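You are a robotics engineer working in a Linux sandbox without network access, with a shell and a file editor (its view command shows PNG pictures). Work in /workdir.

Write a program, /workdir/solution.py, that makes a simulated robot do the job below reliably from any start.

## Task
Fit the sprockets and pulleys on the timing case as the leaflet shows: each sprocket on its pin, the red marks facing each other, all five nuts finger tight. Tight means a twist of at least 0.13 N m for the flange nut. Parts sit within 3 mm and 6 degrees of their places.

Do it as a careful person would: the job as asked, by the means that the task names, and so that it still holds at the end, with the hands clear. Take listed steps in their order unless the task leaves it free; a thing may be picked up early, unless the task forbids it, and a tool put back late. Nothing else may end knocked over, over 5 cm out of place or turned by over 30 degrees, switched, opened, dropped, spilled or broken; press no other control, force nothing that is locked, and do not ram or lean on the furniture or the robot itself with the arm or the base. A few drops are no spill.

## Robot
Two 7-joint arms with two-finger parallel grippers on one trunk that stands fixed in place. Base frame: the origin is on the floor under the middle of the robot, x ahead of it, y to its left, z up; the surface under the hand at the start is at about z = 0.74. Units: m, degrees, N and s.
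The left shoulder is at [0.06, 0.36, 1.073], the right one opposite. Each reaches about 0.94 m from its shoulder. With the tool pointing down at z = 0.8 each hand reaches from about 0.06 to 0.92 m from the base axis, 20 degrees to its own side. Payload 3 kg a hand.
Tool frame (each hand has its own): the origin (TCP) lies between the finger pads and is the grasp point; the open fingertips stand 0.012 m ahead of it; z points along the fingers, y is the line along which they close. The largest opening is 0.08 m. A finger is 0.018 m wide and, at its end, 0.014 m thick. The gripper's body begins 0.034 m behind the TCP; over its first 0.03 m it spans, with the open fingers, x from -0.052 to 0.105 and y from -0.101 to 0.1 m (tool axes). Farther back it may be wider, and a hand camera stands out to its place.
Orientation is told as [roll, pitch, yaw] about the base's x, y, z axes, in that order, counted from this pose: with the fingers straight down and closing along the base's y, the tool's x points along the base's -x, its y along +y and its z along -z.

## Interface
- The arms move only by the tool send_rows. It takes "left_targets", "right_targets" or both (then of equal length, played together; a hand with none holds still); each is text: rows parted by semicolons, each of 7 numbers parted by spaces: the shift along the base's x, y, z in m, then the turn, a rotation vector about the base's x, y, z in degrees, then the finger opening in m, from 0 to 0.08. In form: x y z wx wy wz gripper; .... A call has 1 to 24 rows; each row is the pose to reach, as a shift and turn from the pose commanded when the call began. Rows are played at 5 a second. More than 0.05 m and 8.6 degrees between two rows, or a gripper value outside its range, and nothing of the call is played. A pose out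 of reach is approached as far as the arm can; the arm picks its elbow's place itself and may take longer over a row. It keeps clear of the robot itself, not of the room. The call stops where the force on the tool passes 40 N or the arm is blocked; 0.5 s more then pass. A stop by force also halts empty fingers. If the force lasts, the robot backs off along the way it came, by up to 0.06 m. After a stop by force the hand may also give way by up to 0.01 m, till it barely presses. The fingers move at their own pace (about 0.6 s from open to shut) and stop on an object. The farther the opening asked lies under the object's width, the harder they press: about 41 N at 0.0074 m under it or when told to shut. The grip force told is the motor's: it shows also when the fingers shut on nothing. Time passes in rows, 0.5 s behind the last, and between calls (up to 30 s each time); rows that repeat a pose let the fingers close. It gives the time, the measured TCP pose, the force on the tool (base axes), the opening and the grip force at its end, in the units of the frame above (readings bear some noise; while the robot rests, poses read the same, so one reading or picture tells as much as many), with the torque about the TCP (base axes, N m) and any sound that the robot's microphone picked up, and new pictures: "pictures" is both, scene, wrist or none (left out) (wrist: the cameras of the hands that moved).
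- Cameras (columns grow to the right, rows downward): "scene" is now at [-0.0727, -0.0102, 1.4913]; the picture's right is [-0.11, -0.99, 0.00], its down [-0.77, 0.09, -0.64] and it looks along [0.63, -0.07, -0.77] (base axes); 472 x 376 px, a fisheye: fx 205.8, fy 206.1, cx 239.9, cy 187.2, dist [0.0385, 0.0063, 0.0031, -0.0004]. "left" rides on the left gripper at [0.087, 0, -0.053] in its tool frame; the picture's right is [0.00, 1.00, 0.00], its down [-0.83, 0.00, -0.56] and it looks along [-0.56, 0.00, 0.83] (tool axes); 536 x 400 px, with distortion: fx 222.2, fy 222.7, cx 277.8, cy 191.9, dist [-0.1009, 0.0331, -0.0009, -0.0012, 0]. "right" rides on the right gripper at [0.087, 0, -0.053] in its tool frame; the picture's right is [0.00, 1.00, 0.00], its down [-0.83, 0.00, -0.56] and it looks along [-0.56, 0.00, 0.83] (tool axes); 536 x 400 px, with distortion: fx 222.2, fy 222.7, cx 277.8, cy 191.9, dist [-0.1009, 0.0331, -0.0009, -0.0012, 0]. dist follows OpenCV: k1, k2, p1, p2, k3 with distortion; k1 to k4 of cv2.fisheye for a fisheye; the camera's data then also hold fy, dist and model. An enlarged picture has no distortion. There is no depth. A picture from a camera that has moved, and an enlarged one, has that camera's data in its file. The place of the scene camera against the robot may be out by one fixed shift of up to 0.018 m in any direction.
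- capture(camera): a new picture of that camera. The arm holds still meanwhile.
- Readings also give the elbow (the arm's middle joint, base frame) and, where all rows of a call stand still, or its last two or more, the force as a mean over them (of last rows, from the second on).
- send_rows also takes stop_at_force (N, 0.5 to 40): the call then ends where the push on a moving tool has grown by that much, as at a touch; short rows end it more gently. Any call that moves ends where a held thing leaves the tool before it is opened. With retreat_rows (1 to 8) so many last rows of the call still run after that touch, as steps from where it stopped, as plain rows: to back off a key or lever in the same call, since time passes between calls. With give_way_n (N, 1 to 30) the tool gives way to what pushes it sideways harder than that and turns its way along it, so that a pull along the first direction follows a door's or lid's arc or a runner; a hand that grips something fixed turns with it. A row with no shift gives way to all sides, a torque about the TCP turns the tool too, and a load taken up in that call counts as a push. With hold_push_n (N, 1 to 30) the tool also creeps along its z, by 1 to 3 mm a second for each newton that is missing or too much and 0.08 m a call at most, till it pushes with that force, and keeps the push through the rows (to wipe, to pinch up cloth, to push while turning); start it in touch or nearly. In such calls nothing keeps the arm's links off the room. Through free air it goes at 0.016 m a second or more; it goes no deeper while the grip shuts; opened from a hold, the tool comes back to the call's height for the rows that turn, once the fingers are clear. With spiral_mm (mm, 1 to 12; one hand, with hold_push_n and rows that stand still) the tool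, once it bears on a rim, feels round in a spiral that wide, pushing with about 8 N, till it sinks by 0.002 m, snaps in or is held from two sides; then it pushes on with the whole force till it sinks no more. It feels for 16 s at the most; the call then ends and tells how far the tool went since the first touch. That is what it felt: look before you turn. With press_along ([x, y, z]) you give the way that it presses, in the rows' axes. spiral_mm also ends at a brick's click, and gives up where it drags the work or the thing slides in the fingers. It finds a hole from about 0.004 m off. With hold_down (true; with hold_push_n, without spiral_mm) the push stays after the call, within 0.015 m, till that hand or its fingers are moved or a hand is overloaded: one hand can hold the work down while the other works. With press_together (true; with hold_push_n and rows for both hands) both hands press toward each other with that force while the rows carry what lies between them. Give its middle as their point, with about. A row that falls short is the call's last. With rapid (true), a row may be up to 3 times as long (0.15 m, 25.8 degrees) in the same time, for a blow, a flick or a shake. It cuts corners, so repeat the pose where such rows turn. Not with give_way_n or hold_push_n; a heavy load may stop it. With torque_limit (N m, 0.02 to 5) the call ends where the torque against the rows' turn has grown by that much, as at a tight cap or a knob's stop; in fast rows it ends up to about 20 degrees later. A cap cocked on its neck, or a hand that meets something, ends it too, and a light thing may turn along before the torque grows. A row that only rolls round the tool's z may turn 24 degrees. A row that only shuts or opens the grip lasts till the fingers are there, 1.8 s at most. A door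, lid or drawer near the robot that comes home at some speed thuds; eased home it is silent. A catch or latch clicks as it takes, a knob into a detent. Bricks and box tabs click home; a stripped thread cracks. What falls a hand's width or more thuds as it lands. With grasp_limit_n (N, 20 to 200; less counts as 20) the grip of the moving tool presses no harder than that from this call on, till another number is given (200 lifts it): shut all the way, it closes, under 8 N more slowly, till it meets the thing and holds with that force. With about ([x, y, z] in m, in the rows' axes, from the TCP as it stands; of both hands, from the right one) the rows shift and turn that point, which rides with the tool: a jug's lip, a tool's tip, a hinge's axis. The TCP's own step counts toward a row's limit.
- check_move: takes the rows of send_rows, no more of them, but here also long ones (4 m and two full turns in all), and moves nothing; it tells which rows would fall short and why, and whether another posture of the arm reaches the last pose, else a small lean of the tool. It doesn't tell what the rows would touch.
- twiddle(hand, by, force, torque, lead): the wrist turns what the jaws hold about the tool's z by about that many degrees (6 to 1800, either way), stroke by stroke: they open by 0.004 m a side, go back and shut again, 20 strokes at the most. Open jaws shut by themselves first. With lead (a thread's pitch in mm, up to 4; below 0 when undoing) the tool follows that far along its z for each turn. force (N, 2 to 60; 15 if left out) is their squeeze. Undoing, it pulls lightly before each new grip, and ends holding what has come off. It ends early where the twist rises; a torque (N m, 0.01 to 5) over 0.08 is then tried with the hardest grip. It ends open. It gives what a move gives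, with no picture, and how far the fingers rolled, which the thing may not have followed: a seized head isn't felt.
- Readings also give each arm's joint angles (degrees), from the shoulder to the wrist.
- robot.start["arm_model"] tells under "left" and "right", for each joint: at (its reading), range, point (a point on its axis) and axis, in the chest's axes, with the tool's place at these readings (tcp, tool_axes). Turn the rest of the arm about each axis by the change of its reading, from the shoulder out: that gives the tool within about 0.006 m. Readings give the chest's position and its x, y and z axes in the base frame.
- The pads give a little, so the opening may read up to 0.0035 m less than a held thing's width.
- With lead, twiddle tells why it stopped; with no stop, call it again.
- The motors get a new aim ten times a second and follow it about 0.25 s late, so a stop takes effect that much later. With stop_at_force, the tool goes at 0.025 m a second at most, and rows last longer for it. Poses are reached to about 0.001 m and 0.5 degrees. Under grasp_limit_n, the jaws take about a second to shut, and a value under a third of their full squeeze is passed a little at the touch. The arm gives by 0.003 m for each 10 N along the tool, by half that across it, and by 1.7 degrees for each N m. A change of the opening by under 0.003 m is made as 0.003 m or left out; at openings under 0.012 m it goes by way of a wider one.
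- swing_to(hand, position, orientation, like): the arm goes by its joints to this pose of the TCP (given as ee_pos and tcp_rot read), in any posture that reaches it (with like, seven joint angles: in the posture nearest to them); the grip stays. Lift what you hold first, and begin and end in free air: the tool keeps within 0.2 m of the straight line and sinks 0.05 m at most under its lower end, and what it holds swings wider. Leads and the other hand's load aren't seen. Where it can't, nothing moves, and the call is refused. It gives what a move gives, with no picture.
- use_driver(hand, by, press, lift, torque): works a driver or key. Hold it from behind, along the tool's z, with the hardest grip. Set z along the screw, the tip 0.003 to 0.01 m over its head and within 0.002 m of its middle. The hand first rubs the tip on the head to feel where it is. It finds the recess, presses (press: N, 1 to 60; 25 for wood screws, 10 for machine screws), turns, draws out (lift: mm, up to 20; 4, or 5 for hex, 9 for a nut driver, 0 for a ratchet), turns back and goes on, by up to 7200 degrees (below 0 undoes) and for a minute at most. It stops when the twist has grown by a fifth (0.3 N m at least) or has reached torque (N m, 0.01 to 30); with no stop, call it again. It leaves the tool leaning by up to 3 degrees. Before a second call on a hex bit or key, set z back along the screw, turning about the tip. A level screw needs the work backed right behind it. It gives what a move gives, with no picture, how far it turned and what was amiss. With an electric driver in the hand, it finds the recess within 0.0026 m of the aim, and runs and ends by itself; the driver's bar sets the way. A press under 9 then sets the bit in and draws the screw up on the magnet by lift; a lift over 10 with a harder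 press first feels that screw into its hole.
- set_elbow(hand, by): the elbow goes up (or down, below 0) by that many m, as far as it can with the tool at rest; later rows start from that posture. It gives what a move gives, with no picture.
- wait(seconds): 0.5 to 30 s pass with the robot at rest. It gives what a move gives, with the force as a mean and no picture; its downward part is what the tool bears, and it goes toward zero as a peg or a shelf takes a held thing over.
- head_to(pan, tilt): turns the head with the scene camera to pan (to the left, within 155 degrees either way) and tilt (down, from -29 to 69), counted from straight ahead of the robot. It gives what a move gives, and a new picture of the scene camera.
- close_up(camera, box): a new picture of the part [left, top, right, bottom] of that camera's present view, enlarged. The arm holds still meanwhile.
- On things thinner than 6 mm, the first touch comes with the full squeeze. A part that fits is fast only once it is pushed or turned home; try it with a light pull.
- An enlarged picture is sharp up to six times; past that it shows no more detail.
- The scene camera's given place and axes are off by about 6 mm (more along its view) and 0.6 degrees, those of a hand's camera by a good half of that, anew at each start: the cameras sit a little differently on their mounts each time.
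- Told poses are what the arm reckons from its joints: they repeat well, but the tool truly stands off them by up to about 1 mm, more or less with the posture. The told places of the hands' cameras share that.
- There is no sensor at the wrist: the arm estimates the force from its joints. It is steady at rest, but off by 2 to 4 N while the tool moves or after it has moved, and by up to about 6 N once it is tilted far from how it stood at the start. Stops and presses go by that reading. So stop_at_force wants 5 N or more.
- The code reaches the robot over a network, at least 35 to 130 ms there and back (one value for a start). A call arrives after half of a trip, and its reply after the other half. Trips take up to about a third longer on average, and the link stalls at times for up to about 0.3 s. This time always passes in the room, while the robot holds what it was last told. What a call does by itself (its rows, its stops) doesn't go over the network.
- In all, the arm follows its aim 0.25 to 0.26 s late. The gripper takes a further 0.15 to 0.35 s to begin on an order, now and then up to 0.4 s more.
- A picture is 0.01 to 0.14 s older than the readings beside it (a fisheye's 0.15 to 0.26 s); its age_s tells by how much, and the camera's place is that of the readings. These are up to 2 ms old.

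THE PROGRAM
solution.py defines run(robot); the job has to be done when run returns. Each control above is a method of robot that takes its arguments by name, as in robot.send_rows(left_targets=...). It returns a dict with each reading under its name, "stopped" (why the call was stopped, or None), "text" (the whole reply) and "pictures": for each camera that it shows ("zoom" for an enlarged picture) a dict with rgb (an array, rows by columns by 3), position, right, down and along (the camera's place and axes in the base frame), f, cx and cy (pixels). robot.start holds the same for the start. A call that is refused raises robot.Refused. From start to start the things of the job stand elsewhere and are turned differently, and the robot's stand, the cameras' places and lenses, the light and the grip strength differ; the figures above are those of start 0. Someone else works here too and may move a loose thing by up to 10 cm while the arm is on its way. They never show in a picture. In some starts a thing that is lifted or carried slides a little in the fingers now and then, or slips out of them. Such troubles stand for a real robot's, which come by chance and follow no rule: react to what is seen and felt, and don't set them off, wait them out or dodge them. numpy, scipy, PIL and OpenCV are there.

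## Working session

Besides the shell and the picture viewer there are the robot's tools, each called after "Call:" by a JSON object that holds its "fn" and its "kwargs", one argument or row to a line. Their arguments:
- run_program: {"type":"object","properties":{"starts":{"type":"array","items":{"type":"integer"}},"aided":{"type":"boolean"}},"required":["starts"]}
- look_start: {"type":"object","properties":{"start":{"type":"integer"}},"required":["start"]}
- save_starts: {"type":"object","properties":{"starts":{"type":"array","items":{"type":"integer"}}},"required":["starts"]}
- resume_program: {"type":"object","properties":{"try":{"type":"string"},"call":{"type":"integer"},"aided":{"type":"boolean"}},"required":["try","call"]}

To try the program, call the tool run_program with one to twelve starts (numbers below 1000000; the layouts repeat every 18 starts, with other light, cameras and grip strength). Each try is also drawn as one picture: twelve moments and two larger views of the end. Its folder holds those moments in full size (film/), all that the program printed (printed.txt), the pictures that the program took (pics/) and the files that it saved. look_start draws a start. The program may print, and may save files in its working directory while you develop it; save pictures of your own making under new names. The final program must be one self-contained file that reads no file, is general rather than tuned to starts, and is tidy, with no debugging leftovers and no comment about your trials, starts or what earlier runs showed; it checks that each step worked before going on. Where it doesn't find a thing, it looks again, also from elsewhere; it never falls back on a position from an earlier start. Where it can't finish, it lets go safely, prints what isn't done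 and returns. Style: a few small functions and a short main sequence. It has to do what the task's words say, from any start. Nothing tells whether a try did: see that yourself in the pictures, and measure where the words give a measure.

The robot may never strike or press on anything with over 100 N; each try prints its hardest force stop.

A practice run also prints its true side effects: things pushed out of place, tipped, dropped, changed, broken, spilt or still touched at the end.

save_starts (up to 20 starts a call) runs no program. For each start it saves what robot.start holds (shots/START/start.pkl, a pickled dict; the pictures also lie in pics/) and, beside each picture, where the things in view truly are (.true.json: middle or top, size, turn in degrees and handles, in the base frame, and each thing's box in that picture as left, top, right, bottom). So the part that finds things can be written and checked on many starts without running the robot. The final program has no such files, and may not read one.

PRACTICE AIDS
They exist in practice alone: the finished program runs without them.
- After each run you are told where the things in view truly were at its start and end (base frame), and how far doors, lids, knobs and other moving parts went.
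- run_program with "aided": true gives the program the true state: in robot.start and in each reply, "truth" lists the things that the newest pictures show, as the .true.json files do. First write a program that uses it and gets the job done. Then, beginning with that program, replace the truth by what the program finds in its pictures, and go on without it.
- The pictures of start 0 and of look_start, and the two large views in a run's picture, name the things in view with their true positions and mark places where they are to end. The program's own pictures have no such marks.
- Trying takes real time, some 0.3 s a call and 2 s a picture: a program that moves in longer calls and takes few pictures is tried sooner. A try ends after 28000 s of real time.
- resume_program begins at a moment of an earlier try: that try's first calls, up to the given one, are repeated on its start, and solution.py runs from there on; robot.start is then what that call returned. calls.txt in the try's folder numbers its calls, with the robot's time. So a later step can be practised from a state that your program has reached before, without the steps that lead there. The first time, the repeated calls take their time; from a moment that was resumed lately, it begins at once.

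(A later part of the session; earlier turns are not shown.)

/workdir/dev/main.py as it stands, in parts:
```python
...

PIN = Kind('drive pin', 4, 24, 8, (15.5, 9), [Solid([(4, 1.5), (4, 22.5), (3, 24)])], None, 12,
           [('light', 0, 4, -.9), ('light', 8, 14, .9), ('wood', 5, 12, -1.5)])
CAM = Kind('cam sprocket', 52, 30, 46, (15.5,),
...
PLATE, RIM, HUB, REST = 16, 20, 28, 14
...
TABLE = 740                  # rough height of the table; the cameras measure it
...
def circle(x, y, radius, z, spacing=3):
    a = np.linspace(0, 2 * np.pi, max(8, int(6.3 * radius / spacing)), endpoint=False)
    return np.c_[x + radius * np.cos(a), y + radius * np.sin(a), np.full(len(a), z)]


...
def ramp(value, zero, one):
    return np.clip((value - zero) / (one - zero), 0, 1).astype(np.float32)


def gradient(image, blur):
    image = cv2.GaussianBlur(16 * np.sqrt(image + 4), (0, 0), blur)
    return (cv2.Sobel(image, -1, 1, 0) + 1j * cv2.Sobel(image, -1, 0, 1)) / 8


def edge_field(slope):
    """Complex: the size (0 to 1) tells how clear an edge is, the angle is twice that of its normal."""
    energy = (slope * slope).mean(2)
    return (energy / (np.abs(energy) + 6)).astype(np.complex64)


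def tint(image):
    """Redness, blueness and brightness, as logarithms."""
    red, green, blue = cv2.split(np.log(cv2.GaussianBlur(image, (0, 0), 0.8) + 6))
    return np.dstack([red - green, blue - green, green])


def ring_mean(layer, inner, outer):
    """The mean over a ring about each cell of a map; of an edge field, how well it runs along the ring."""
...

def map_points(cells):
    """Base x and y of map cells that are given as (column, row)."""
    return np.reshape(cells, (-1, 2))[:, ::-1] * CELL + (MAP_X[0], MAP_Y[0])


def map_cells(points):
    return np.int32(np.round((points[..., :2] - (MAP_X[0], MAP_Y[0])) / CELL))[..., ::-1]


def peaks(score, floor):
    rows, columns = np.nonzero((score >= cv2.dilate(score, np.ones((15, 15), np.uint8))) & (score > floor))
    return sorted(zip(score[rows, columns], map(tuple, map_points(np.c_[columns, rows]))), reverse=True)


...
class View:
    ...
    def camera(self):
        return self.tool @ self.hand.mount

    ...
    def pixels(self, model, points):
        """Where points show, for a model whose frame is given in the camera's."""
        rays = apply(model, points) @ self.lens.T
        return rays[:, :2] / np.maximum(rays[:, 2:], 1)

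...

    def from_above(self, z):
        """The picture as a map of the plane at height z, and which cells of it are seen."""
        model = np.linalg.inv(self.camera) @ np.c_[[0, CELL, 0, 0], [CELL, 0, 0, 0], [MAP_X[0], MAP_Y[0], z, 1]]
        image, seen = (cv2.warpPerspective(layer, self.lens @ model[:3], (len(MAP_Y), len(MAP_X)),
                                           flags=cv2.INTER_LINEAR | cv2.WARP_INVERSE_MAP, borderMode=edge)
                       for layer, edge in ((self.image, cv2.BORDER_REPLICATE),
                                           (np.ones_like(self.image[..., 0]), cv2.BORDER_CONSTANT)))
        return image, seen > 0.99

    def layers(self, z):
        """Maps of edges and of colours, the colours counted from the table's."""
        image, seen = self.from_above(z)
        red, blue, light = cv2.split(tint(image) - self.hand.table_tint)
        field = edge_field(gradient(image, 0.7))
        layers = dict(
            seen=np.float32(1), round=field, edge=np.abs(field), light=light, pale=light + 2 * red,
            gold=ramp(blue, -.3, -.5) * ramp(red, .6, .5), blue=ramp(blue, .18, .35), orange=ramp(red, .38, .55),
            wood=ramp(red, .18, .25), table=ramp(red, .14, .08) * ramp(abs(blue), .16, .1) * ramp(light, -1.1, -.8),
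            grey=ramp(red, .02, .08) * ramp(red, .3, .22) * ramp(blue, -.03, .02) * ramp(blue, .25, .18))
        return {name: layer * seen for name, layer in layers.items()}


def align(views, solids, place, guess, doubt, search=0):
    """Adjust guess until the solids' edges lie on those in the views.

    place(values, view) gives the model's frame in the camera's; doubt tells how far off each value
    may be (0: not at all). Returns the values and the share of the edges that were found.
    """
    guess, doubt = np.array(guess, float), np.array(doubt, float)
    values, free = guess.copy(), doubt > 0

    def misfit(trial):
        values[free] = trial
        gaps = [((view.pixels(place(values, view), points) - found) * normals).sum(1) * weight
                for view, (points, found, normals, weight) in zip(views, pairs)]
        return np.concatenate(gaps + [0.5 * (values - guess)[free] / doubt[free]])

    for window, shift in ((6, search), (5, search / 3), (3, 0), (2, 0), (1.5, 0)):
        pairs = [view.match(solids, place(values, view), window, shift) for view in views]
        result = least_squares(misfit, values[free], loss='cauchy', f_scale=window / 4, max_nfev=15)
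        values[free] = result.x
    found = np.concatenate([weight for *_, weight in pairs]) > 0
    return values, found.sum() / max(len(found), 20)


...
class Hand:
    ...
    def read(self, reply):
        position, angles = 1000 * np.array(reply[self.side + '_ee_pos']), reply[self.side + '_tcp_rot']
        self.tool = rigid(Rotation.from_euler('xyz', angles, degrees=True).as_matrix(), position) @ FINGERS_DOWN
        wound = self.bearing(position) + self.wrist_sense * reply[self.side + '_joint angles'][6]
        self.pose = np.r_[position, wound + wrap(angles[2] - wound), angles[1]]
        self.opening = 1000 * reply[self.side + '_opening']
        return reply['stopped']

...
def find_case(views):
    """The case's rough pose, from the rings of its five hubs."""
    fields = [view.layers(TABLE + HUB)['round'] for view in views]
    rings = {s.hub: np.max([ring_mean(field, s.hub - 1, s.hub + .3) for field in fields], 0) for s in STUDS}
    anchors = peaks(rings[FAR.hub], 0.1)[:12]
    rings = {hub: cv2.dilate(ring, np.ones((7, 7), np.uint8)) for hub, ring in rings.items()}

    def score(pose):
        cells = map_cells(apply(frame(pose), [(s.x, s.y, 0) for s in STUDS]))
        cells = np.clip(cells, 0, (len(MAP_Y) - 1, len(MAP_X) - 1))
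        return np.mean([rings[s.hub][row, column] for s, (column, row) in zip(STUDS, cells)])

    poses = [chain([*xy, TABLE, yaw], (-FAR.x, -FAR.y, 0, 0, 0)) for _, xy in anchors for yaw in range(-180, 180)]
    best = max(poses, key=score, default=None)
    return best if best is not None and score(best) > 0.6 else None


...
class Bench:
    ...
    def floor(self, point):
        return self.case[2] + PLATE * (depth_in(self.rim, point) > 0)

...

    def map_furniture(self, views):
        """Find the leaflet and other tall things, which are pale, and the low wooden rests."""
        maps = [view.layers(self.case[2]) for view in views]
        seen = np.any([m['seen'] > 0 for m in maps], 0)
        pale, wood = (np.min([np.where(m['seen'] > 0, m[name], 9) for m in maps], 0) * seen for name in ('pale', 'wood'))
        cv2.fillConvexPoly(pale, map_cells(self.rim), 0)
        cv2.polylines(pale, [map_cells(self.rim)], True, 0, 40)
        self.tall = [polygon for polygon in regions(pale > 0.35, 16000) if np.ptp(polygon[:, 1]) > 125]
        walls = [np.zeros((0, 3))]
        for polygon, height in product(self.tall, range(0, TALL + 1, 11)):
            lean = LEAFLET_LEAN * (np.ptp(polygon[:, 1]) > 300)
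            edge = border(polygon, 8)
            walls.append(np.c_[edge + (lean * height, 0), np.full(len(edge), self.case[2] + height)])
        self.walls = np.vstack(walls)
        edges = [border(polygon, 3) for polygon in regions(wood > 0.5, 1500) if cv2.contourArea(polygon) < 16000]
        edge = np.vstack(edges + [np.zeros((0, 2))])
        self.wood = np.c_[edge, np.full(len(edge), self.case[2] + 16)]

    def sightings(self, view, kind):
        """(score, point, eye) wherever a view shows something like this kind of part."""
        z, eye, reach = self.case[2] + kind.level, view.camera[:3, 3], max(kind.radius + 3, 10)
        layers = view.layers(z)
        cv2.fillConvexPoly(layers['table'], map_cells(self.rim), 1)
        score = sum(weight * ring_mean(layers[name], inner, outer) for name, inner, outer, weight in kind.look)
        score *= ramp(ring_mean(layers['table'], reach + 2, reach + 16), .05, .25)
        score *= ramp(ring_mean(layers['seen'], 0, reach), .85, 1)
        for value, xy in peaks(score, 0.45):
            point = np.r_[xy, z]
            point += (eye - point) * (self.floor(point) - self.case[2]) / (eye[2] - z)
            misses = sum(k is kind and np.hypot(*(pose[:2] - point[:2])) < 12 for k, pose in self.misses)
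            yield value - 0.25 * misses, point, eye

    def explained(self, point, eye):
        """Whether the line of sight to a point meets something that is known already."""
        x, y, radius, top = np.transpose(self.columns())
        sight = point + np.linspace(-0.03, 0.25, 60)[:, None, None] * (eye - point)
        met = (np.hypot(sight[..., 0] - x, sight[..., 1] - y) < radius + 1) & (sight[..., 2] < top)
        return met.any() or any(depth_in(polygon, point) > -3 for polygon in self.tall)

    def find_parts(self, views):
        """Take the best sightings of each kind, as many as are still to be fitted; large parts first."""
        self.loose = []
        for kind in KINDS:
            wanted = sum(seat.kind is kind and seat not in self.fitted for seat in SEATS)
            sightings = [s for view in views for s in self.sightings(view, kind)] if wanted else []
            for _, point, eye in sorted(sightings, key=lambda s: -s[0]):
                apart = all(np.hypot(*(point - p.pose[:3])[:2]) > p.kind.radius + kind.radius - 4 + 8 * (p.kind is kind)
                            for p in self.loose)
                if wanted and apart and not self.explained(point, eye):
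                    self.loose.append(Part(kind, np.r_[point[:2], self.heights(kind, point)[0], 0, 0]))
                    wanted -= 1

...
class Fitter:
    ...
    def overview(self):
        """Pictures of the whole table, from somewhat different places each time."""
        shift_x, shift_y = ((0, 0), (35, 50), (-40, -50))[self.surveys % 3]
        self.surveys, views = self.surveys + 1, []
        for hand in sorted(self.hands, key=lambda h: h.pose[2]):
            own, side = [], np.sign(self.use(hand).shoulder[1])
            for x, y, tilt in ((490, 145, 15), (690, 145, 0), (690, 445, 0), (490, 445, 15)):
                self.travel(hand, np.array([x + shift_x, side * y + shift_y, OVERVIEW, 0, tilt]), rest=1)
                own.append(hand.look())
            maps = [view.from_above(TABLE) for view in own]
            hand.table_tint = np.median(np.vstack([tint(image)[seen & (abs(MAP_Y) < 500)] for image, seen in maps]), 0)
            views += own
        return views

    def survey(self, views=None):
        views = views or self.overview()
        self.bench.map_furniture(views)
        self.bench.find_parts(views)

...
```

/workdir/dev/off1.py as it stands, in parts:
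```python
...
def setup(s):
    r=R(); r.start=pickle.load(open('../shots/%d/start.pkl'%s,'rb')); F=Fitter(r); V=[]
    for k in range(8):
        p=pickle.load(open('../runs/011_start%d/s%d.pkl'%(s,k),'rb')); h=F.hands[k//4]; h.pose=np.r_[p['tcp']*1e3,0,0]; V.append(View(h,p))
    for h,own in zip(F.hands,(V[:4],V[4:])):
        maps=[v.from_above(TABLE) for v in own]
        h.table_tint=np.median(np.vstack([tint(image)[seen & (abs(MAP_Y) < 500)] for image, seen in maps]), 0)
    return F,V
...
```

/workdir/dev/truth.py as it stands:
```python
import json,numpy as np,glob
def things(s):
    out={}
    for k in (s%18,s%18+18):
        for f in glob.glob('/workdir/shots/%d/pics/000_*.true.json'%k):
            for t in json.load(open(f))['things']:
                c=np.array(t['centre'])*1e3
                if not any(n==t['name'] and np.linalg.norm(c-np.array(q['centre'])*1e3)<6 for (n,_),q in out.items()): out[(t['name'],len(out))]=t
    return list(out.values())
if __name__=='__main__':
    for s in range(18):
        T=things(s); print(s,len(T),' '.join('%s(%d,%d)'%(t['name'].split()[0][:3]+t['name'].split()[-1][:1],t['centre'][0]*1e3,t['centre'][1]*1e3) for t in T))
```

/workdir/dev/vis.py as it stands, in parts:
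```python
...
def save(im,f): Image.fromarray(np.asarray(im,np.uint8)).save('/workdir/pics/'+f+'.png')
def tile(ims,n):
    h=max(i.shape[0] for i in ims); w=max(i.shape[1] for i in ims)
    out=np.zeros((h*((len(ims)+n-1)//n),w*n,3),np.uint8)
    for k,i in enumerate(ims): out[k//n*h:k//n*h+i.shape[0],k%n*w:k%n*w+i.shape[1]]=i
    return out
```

View /workdir/pics/t.png

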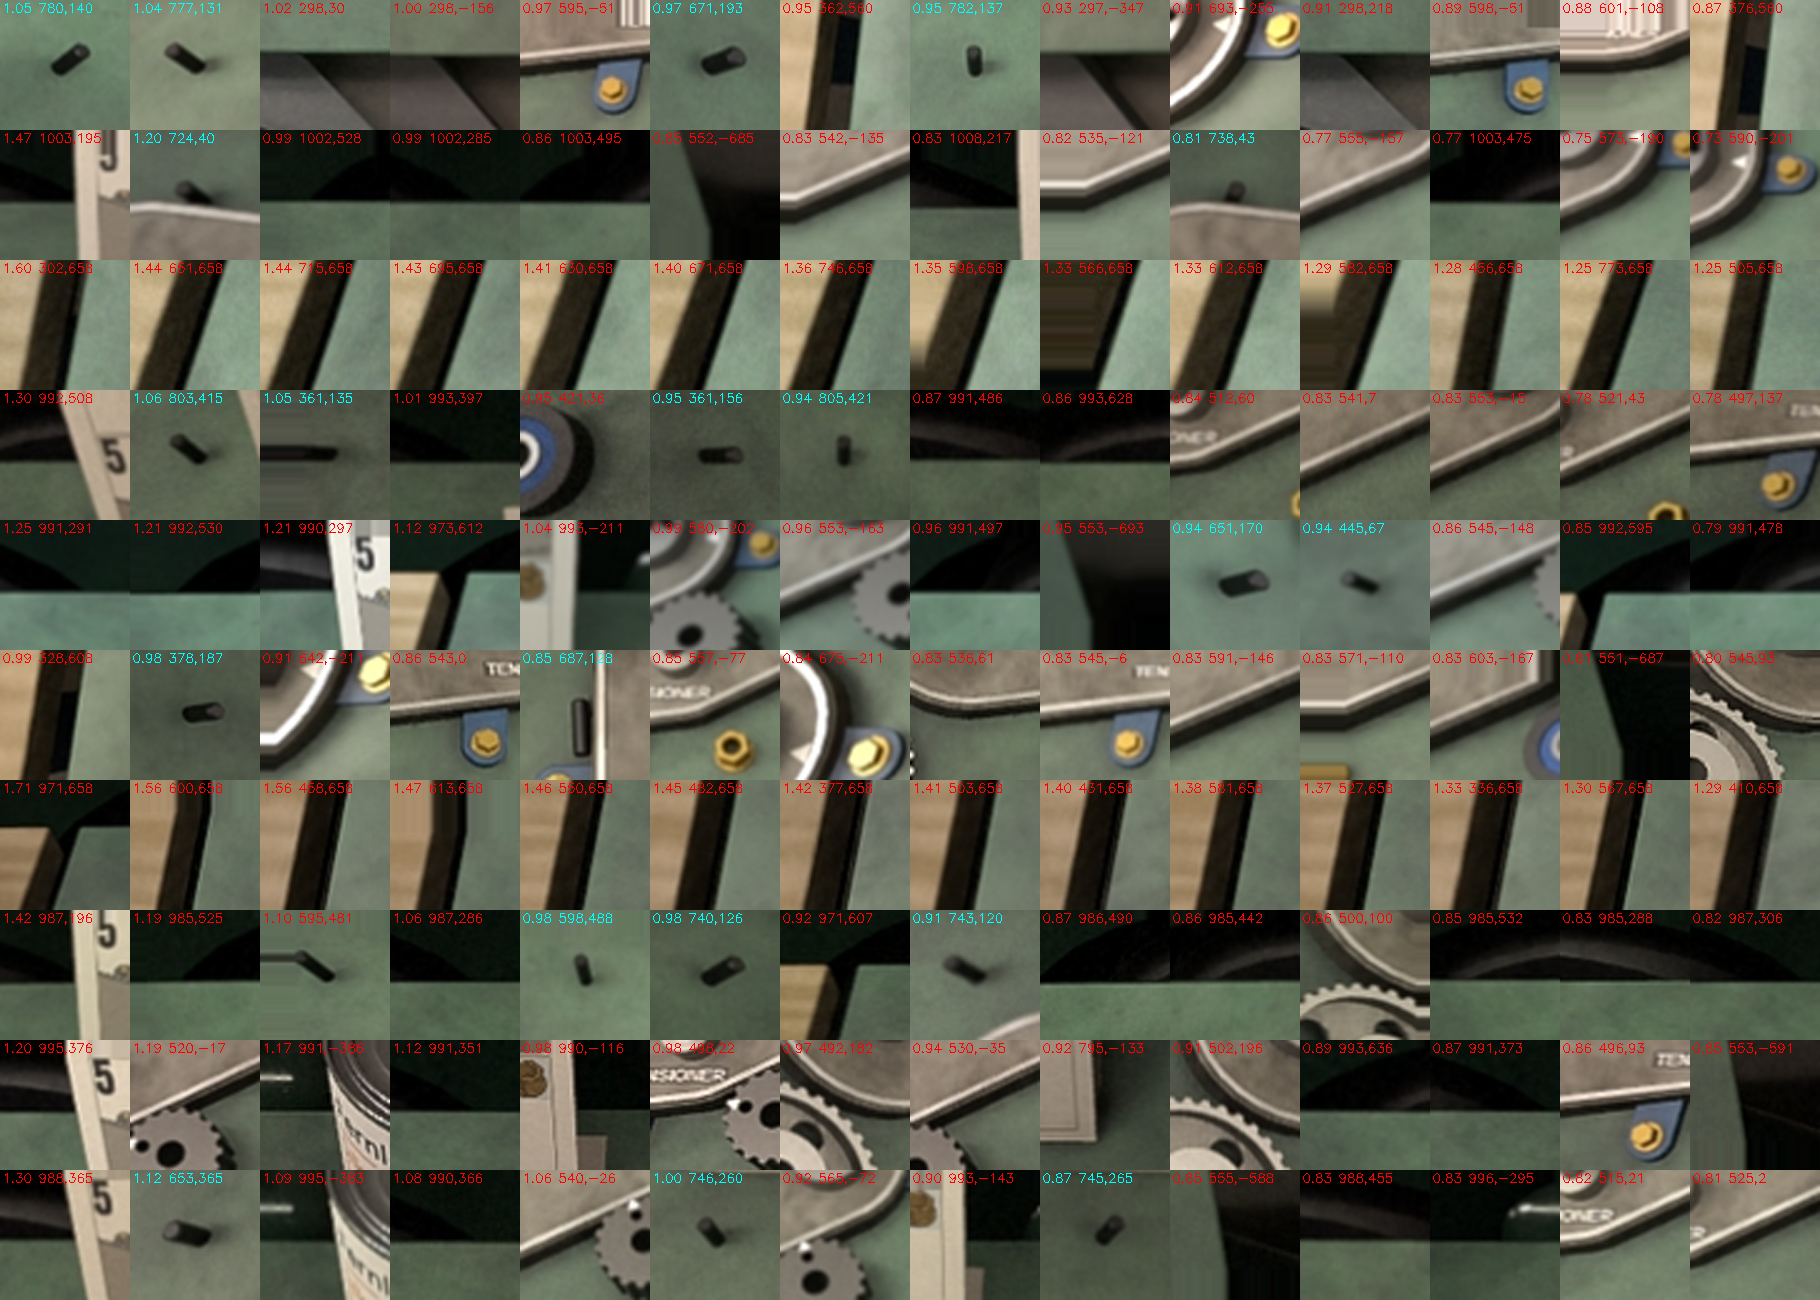

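```bash
cd /workdir/dev && python3 - <<'E'
import re
s=open('main.py').read()
a=s.index("    def layers(self, z):"); b=s.index("def align(")
s=s[:a]+'''
class Chart:
    """A view laid flat on the table, as maps of edges and of colours; these are counted from the table's."""

    def __init__(self, view):
        image, self.seen = view.from_above()
        self.eye = view.camera[:3, 3]
        red, blue, light = cv2.split(tint(image) - view.hand.table_tint)
        field = edge_field(gradient(image, 0.7))
        layers = dict(
            seen=np.float32(1), round=field, edge=np.abs(field), light=light, pale=light + 2 * red, speck=specks(light),
            gold=ramp(blue, -.3, -.5) * ramp(red, .6, .5), blue=ramp(blue, .18, .35), orange=ramp(red, .38, .55),
            wood=ramp(red, .18, .25), table=ramp(red, .14, .08) * ramp(abs(blue), .16, .1) * ramp(light, -1.1, -.8),
            grey=ramp(red, .02, .08) * ramp(red, .3, .22) * ramp(blue, -.03, .02) * ramp(blue, .25, .18))
        self.layers = {name: layer * self.seen for name, layer in layers.items()}

    def scale(self, z):
        """How much a plane at height z is enlarged about the spot under the camera."""
        return (self.eye[2] - TABLE) / (self.eye[2] - z)

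    def ring(self, name, inner, outer, z):
        return ring_mean(self.layers[name], inner * self.scale(z), outer * self.scale(z))

    def lifted(self, xy, z):
        """The point at height z that shows at xy."""
        return self.eye + (np.r_[xy, TABLE] - self.eye) / self.scale(z)


'''+s[b:]
s=s.replace('''    def from_above(self, z):
        """The picture as a map of the plane at height z, and which cells of it are seen."""''','''    def from_above(self, z=TABLE):
        """The picture as a map of the plane at height z, and which cells of it are seen."""''')
s=s.replace('''def map_points(cells):''','''def specks(light):
    """How much darker each cell is than the darkest 40 mm line through it."""
    lines = []
    for angle in np.radians(range(0, 180, 12)):
        x, y = np.round(16 * np.array([np.cos(angle), np.sin(angle)])).astype(int).tolist()
        stroke = cv2.line(np.zeros((33, 33), np.uint8), (16 - x, 16 - y), (16 + x, 16 + y), 1)
        lines.append(cv2.morphologyEx(light, cv2.MORPH_CLOSE, stroke))
    return np.min(lines, 0) - light


def map_points(cells):''')
s=s.replace("""None, 12,
           [('light', 0, 4, -.9), ('light', 8, 14, .9), ('wood', 5, 12, -1.5)])""","""None, 9,
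           [('speck', 0, 5, 1.3), ('wood', 5, 12, -1.5)])""")
s=s.replace("""    fields = [view.layers(TABLE + HUB)['round'] for view in views]""","""    fields = [edge_field(gradient(image, 0.7)) * seen for image, seen in (v.from_above(TABLE + HUB) for v in views)]""")
a=s.index("    def map_furniture("); b=s.index("        cv2.fillConvexPoly(pale")
s=s[:a]+'''    def map_furniture(self, charts):
        """Find the leaflet and other tall things, which are pale, and the low wooden rests."""
        seen = np.any([chart.seen for chart in charts], 0)
        pale, wood = (np.min([np.where(chart.seen, chart.layers[name], 9) for chart in charts], 0) * seen
                      for name in ('pale', 'wood'))
'''+s[b:]
a=s.index("    def sightings("); b=s.index("    def explained(")
s=s[:a]+'''    def sightings(self, chart, kind):
        """(score, point, eye) wherever a chart shows something like this kind of part."""
        z, reach = self.case[2] + kind.level, max(kind.radius + 3, 10)
        cv2.fillConvexPoly(chart.layers['table'], map_cells(self.rim), 1)
        score = sum(weight * chart.ring(name, inner, outer, z) for name, inner, outer, weight in kind.look)
        score *= ramp(chart.ring('table', reach + 2, reach + 16, z), .05, .25)
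        score *= ramp(chart.ring('seen', 0, reach, z), .85, 1)
        for value, xy in peaks(score, 0.4):
            point = chart.lifted(xy, self.floor(chart.lifted(xy, z + PLATE)) + kind.level)
            misses = sum(k is kind and np.hypot(*(pose[:2] - point[:2])) < 12 for k, pose in self.misses)
            yield value - 0.25 * misses, point, chart.eye

'''+s[b:]
s=s.replace("def find_parts(self, views):","def find_parts(self, charts):").replace("[s for view in views for s in self.sightings(view, kind)]","[s for chart in charts for s in self.sightings(chart, kind)]")
s=s.replace('''        views = views or self.overview()
        self.bench.map_furniture(views)
        self.bench.find_parts(views)''','''        charts = [Chart(view) for view in views or self.overview()]
        self.bench.map_furniture(charts)
        self.bench.find_parts(charts)''')
s=s.replace("        self.bench.map_furniture(views)\n        for hand in self.hands[::-1]","        self.bench.map_furniture([Chart(view) for view in views])\n        for hand in self.hands[::-1]")
s=s.replace("view.from_above(TABLE) for view in own","view.from_above() for view in own")
open('main.py','w').write(s)
E
cat > off2.py <<'E'
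from off1 import *
from vis import save,tile
ims=[];ms=[]
for s in map(int,sys.argv[1:]):
    F,V=setup(s); b=F.bench; b.case=find_case(V); t0=time.time(); C=[Chart(v) for v in V]; t1=time.time(); b.map_furniture(C); b.find_parts(C); print(t1-t0,time.time()-t1); T=things(s); b.loose=[p for p in b.loose if p.kind is not PIN]
    S=sorted([(*x,v) for v,c in zip(V,C) for x in b.sightings(c,PIN) if not b.explained(*x[1:])],key=lambda x:-x[0])[:10]
    tr=np.array([t['centre'][:2] for t in T if t['name']=='drive pin'])*1e3
    for k in range(10):
        im=np.zeros((130,130,3),'u1')
        if k<len(S):
            sc,p,e,v=S[k]; u=v.pixels(np.linalg.inv(v.camera),p[None])[0]
            im=cv2.resize(cv2.getRectSubPix(v.image.astype('u1'),(52,52),tuple(map(float,u))),(130,130),interpolation=cv2.INTER_CUBIC)[::-1,::-1].copy()
            ok=np.hypot(*(tr-p[:2]).T).min()<15
            cv2.putText(im,'%.2f %d,%d'%(sc,p[0],p[1]),(2,12),0,.42,(0,255,255) if ok else (255,0,0),1)
        ims.append(im)
    m=np.min([np.where(c.seen[...,None],v.from_above()[0],255) for v,c in zip(V,C)],0).astype('u1').copy()
    for p in b.tall: cv2.polylines(m,[map_cells(p)],True,(255,0,255),2)
    for p in map_cells(b.wood): cv2.circle(m,tuple(p.tolist()),1,(255,255,0),-1)
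    ms.append(cv2.resize(m[::-1,::-1],None,fx=.6,fy=.6,interpolation=cv2.INTER_AREA))
save(tile(ims,10),'t'); save(tile(ms,3),'t2')
E
python3 off2.py 0 1 2 3 4 5 6 7 8 9 10 11
```

```text
0.9785547256469727 8.481443166732788
1.0395371913909912 8.367150783538818
0.8452861309051514 8.433095216751099
0.8536269664764404 8.441200017929077
0.9050674438476562 8.769553899765015
0.8110518455505371 7.800649881362915
0.8552360534667969 8.450337409973145
0.8440661430358887 8.44106650352478
0.8129990100860596 8.7201566696167
0.8669400215148926 8.899185180664062
0.9373345375061035 8.78055739402771
0.9202468395233154 8.409849643707275
```

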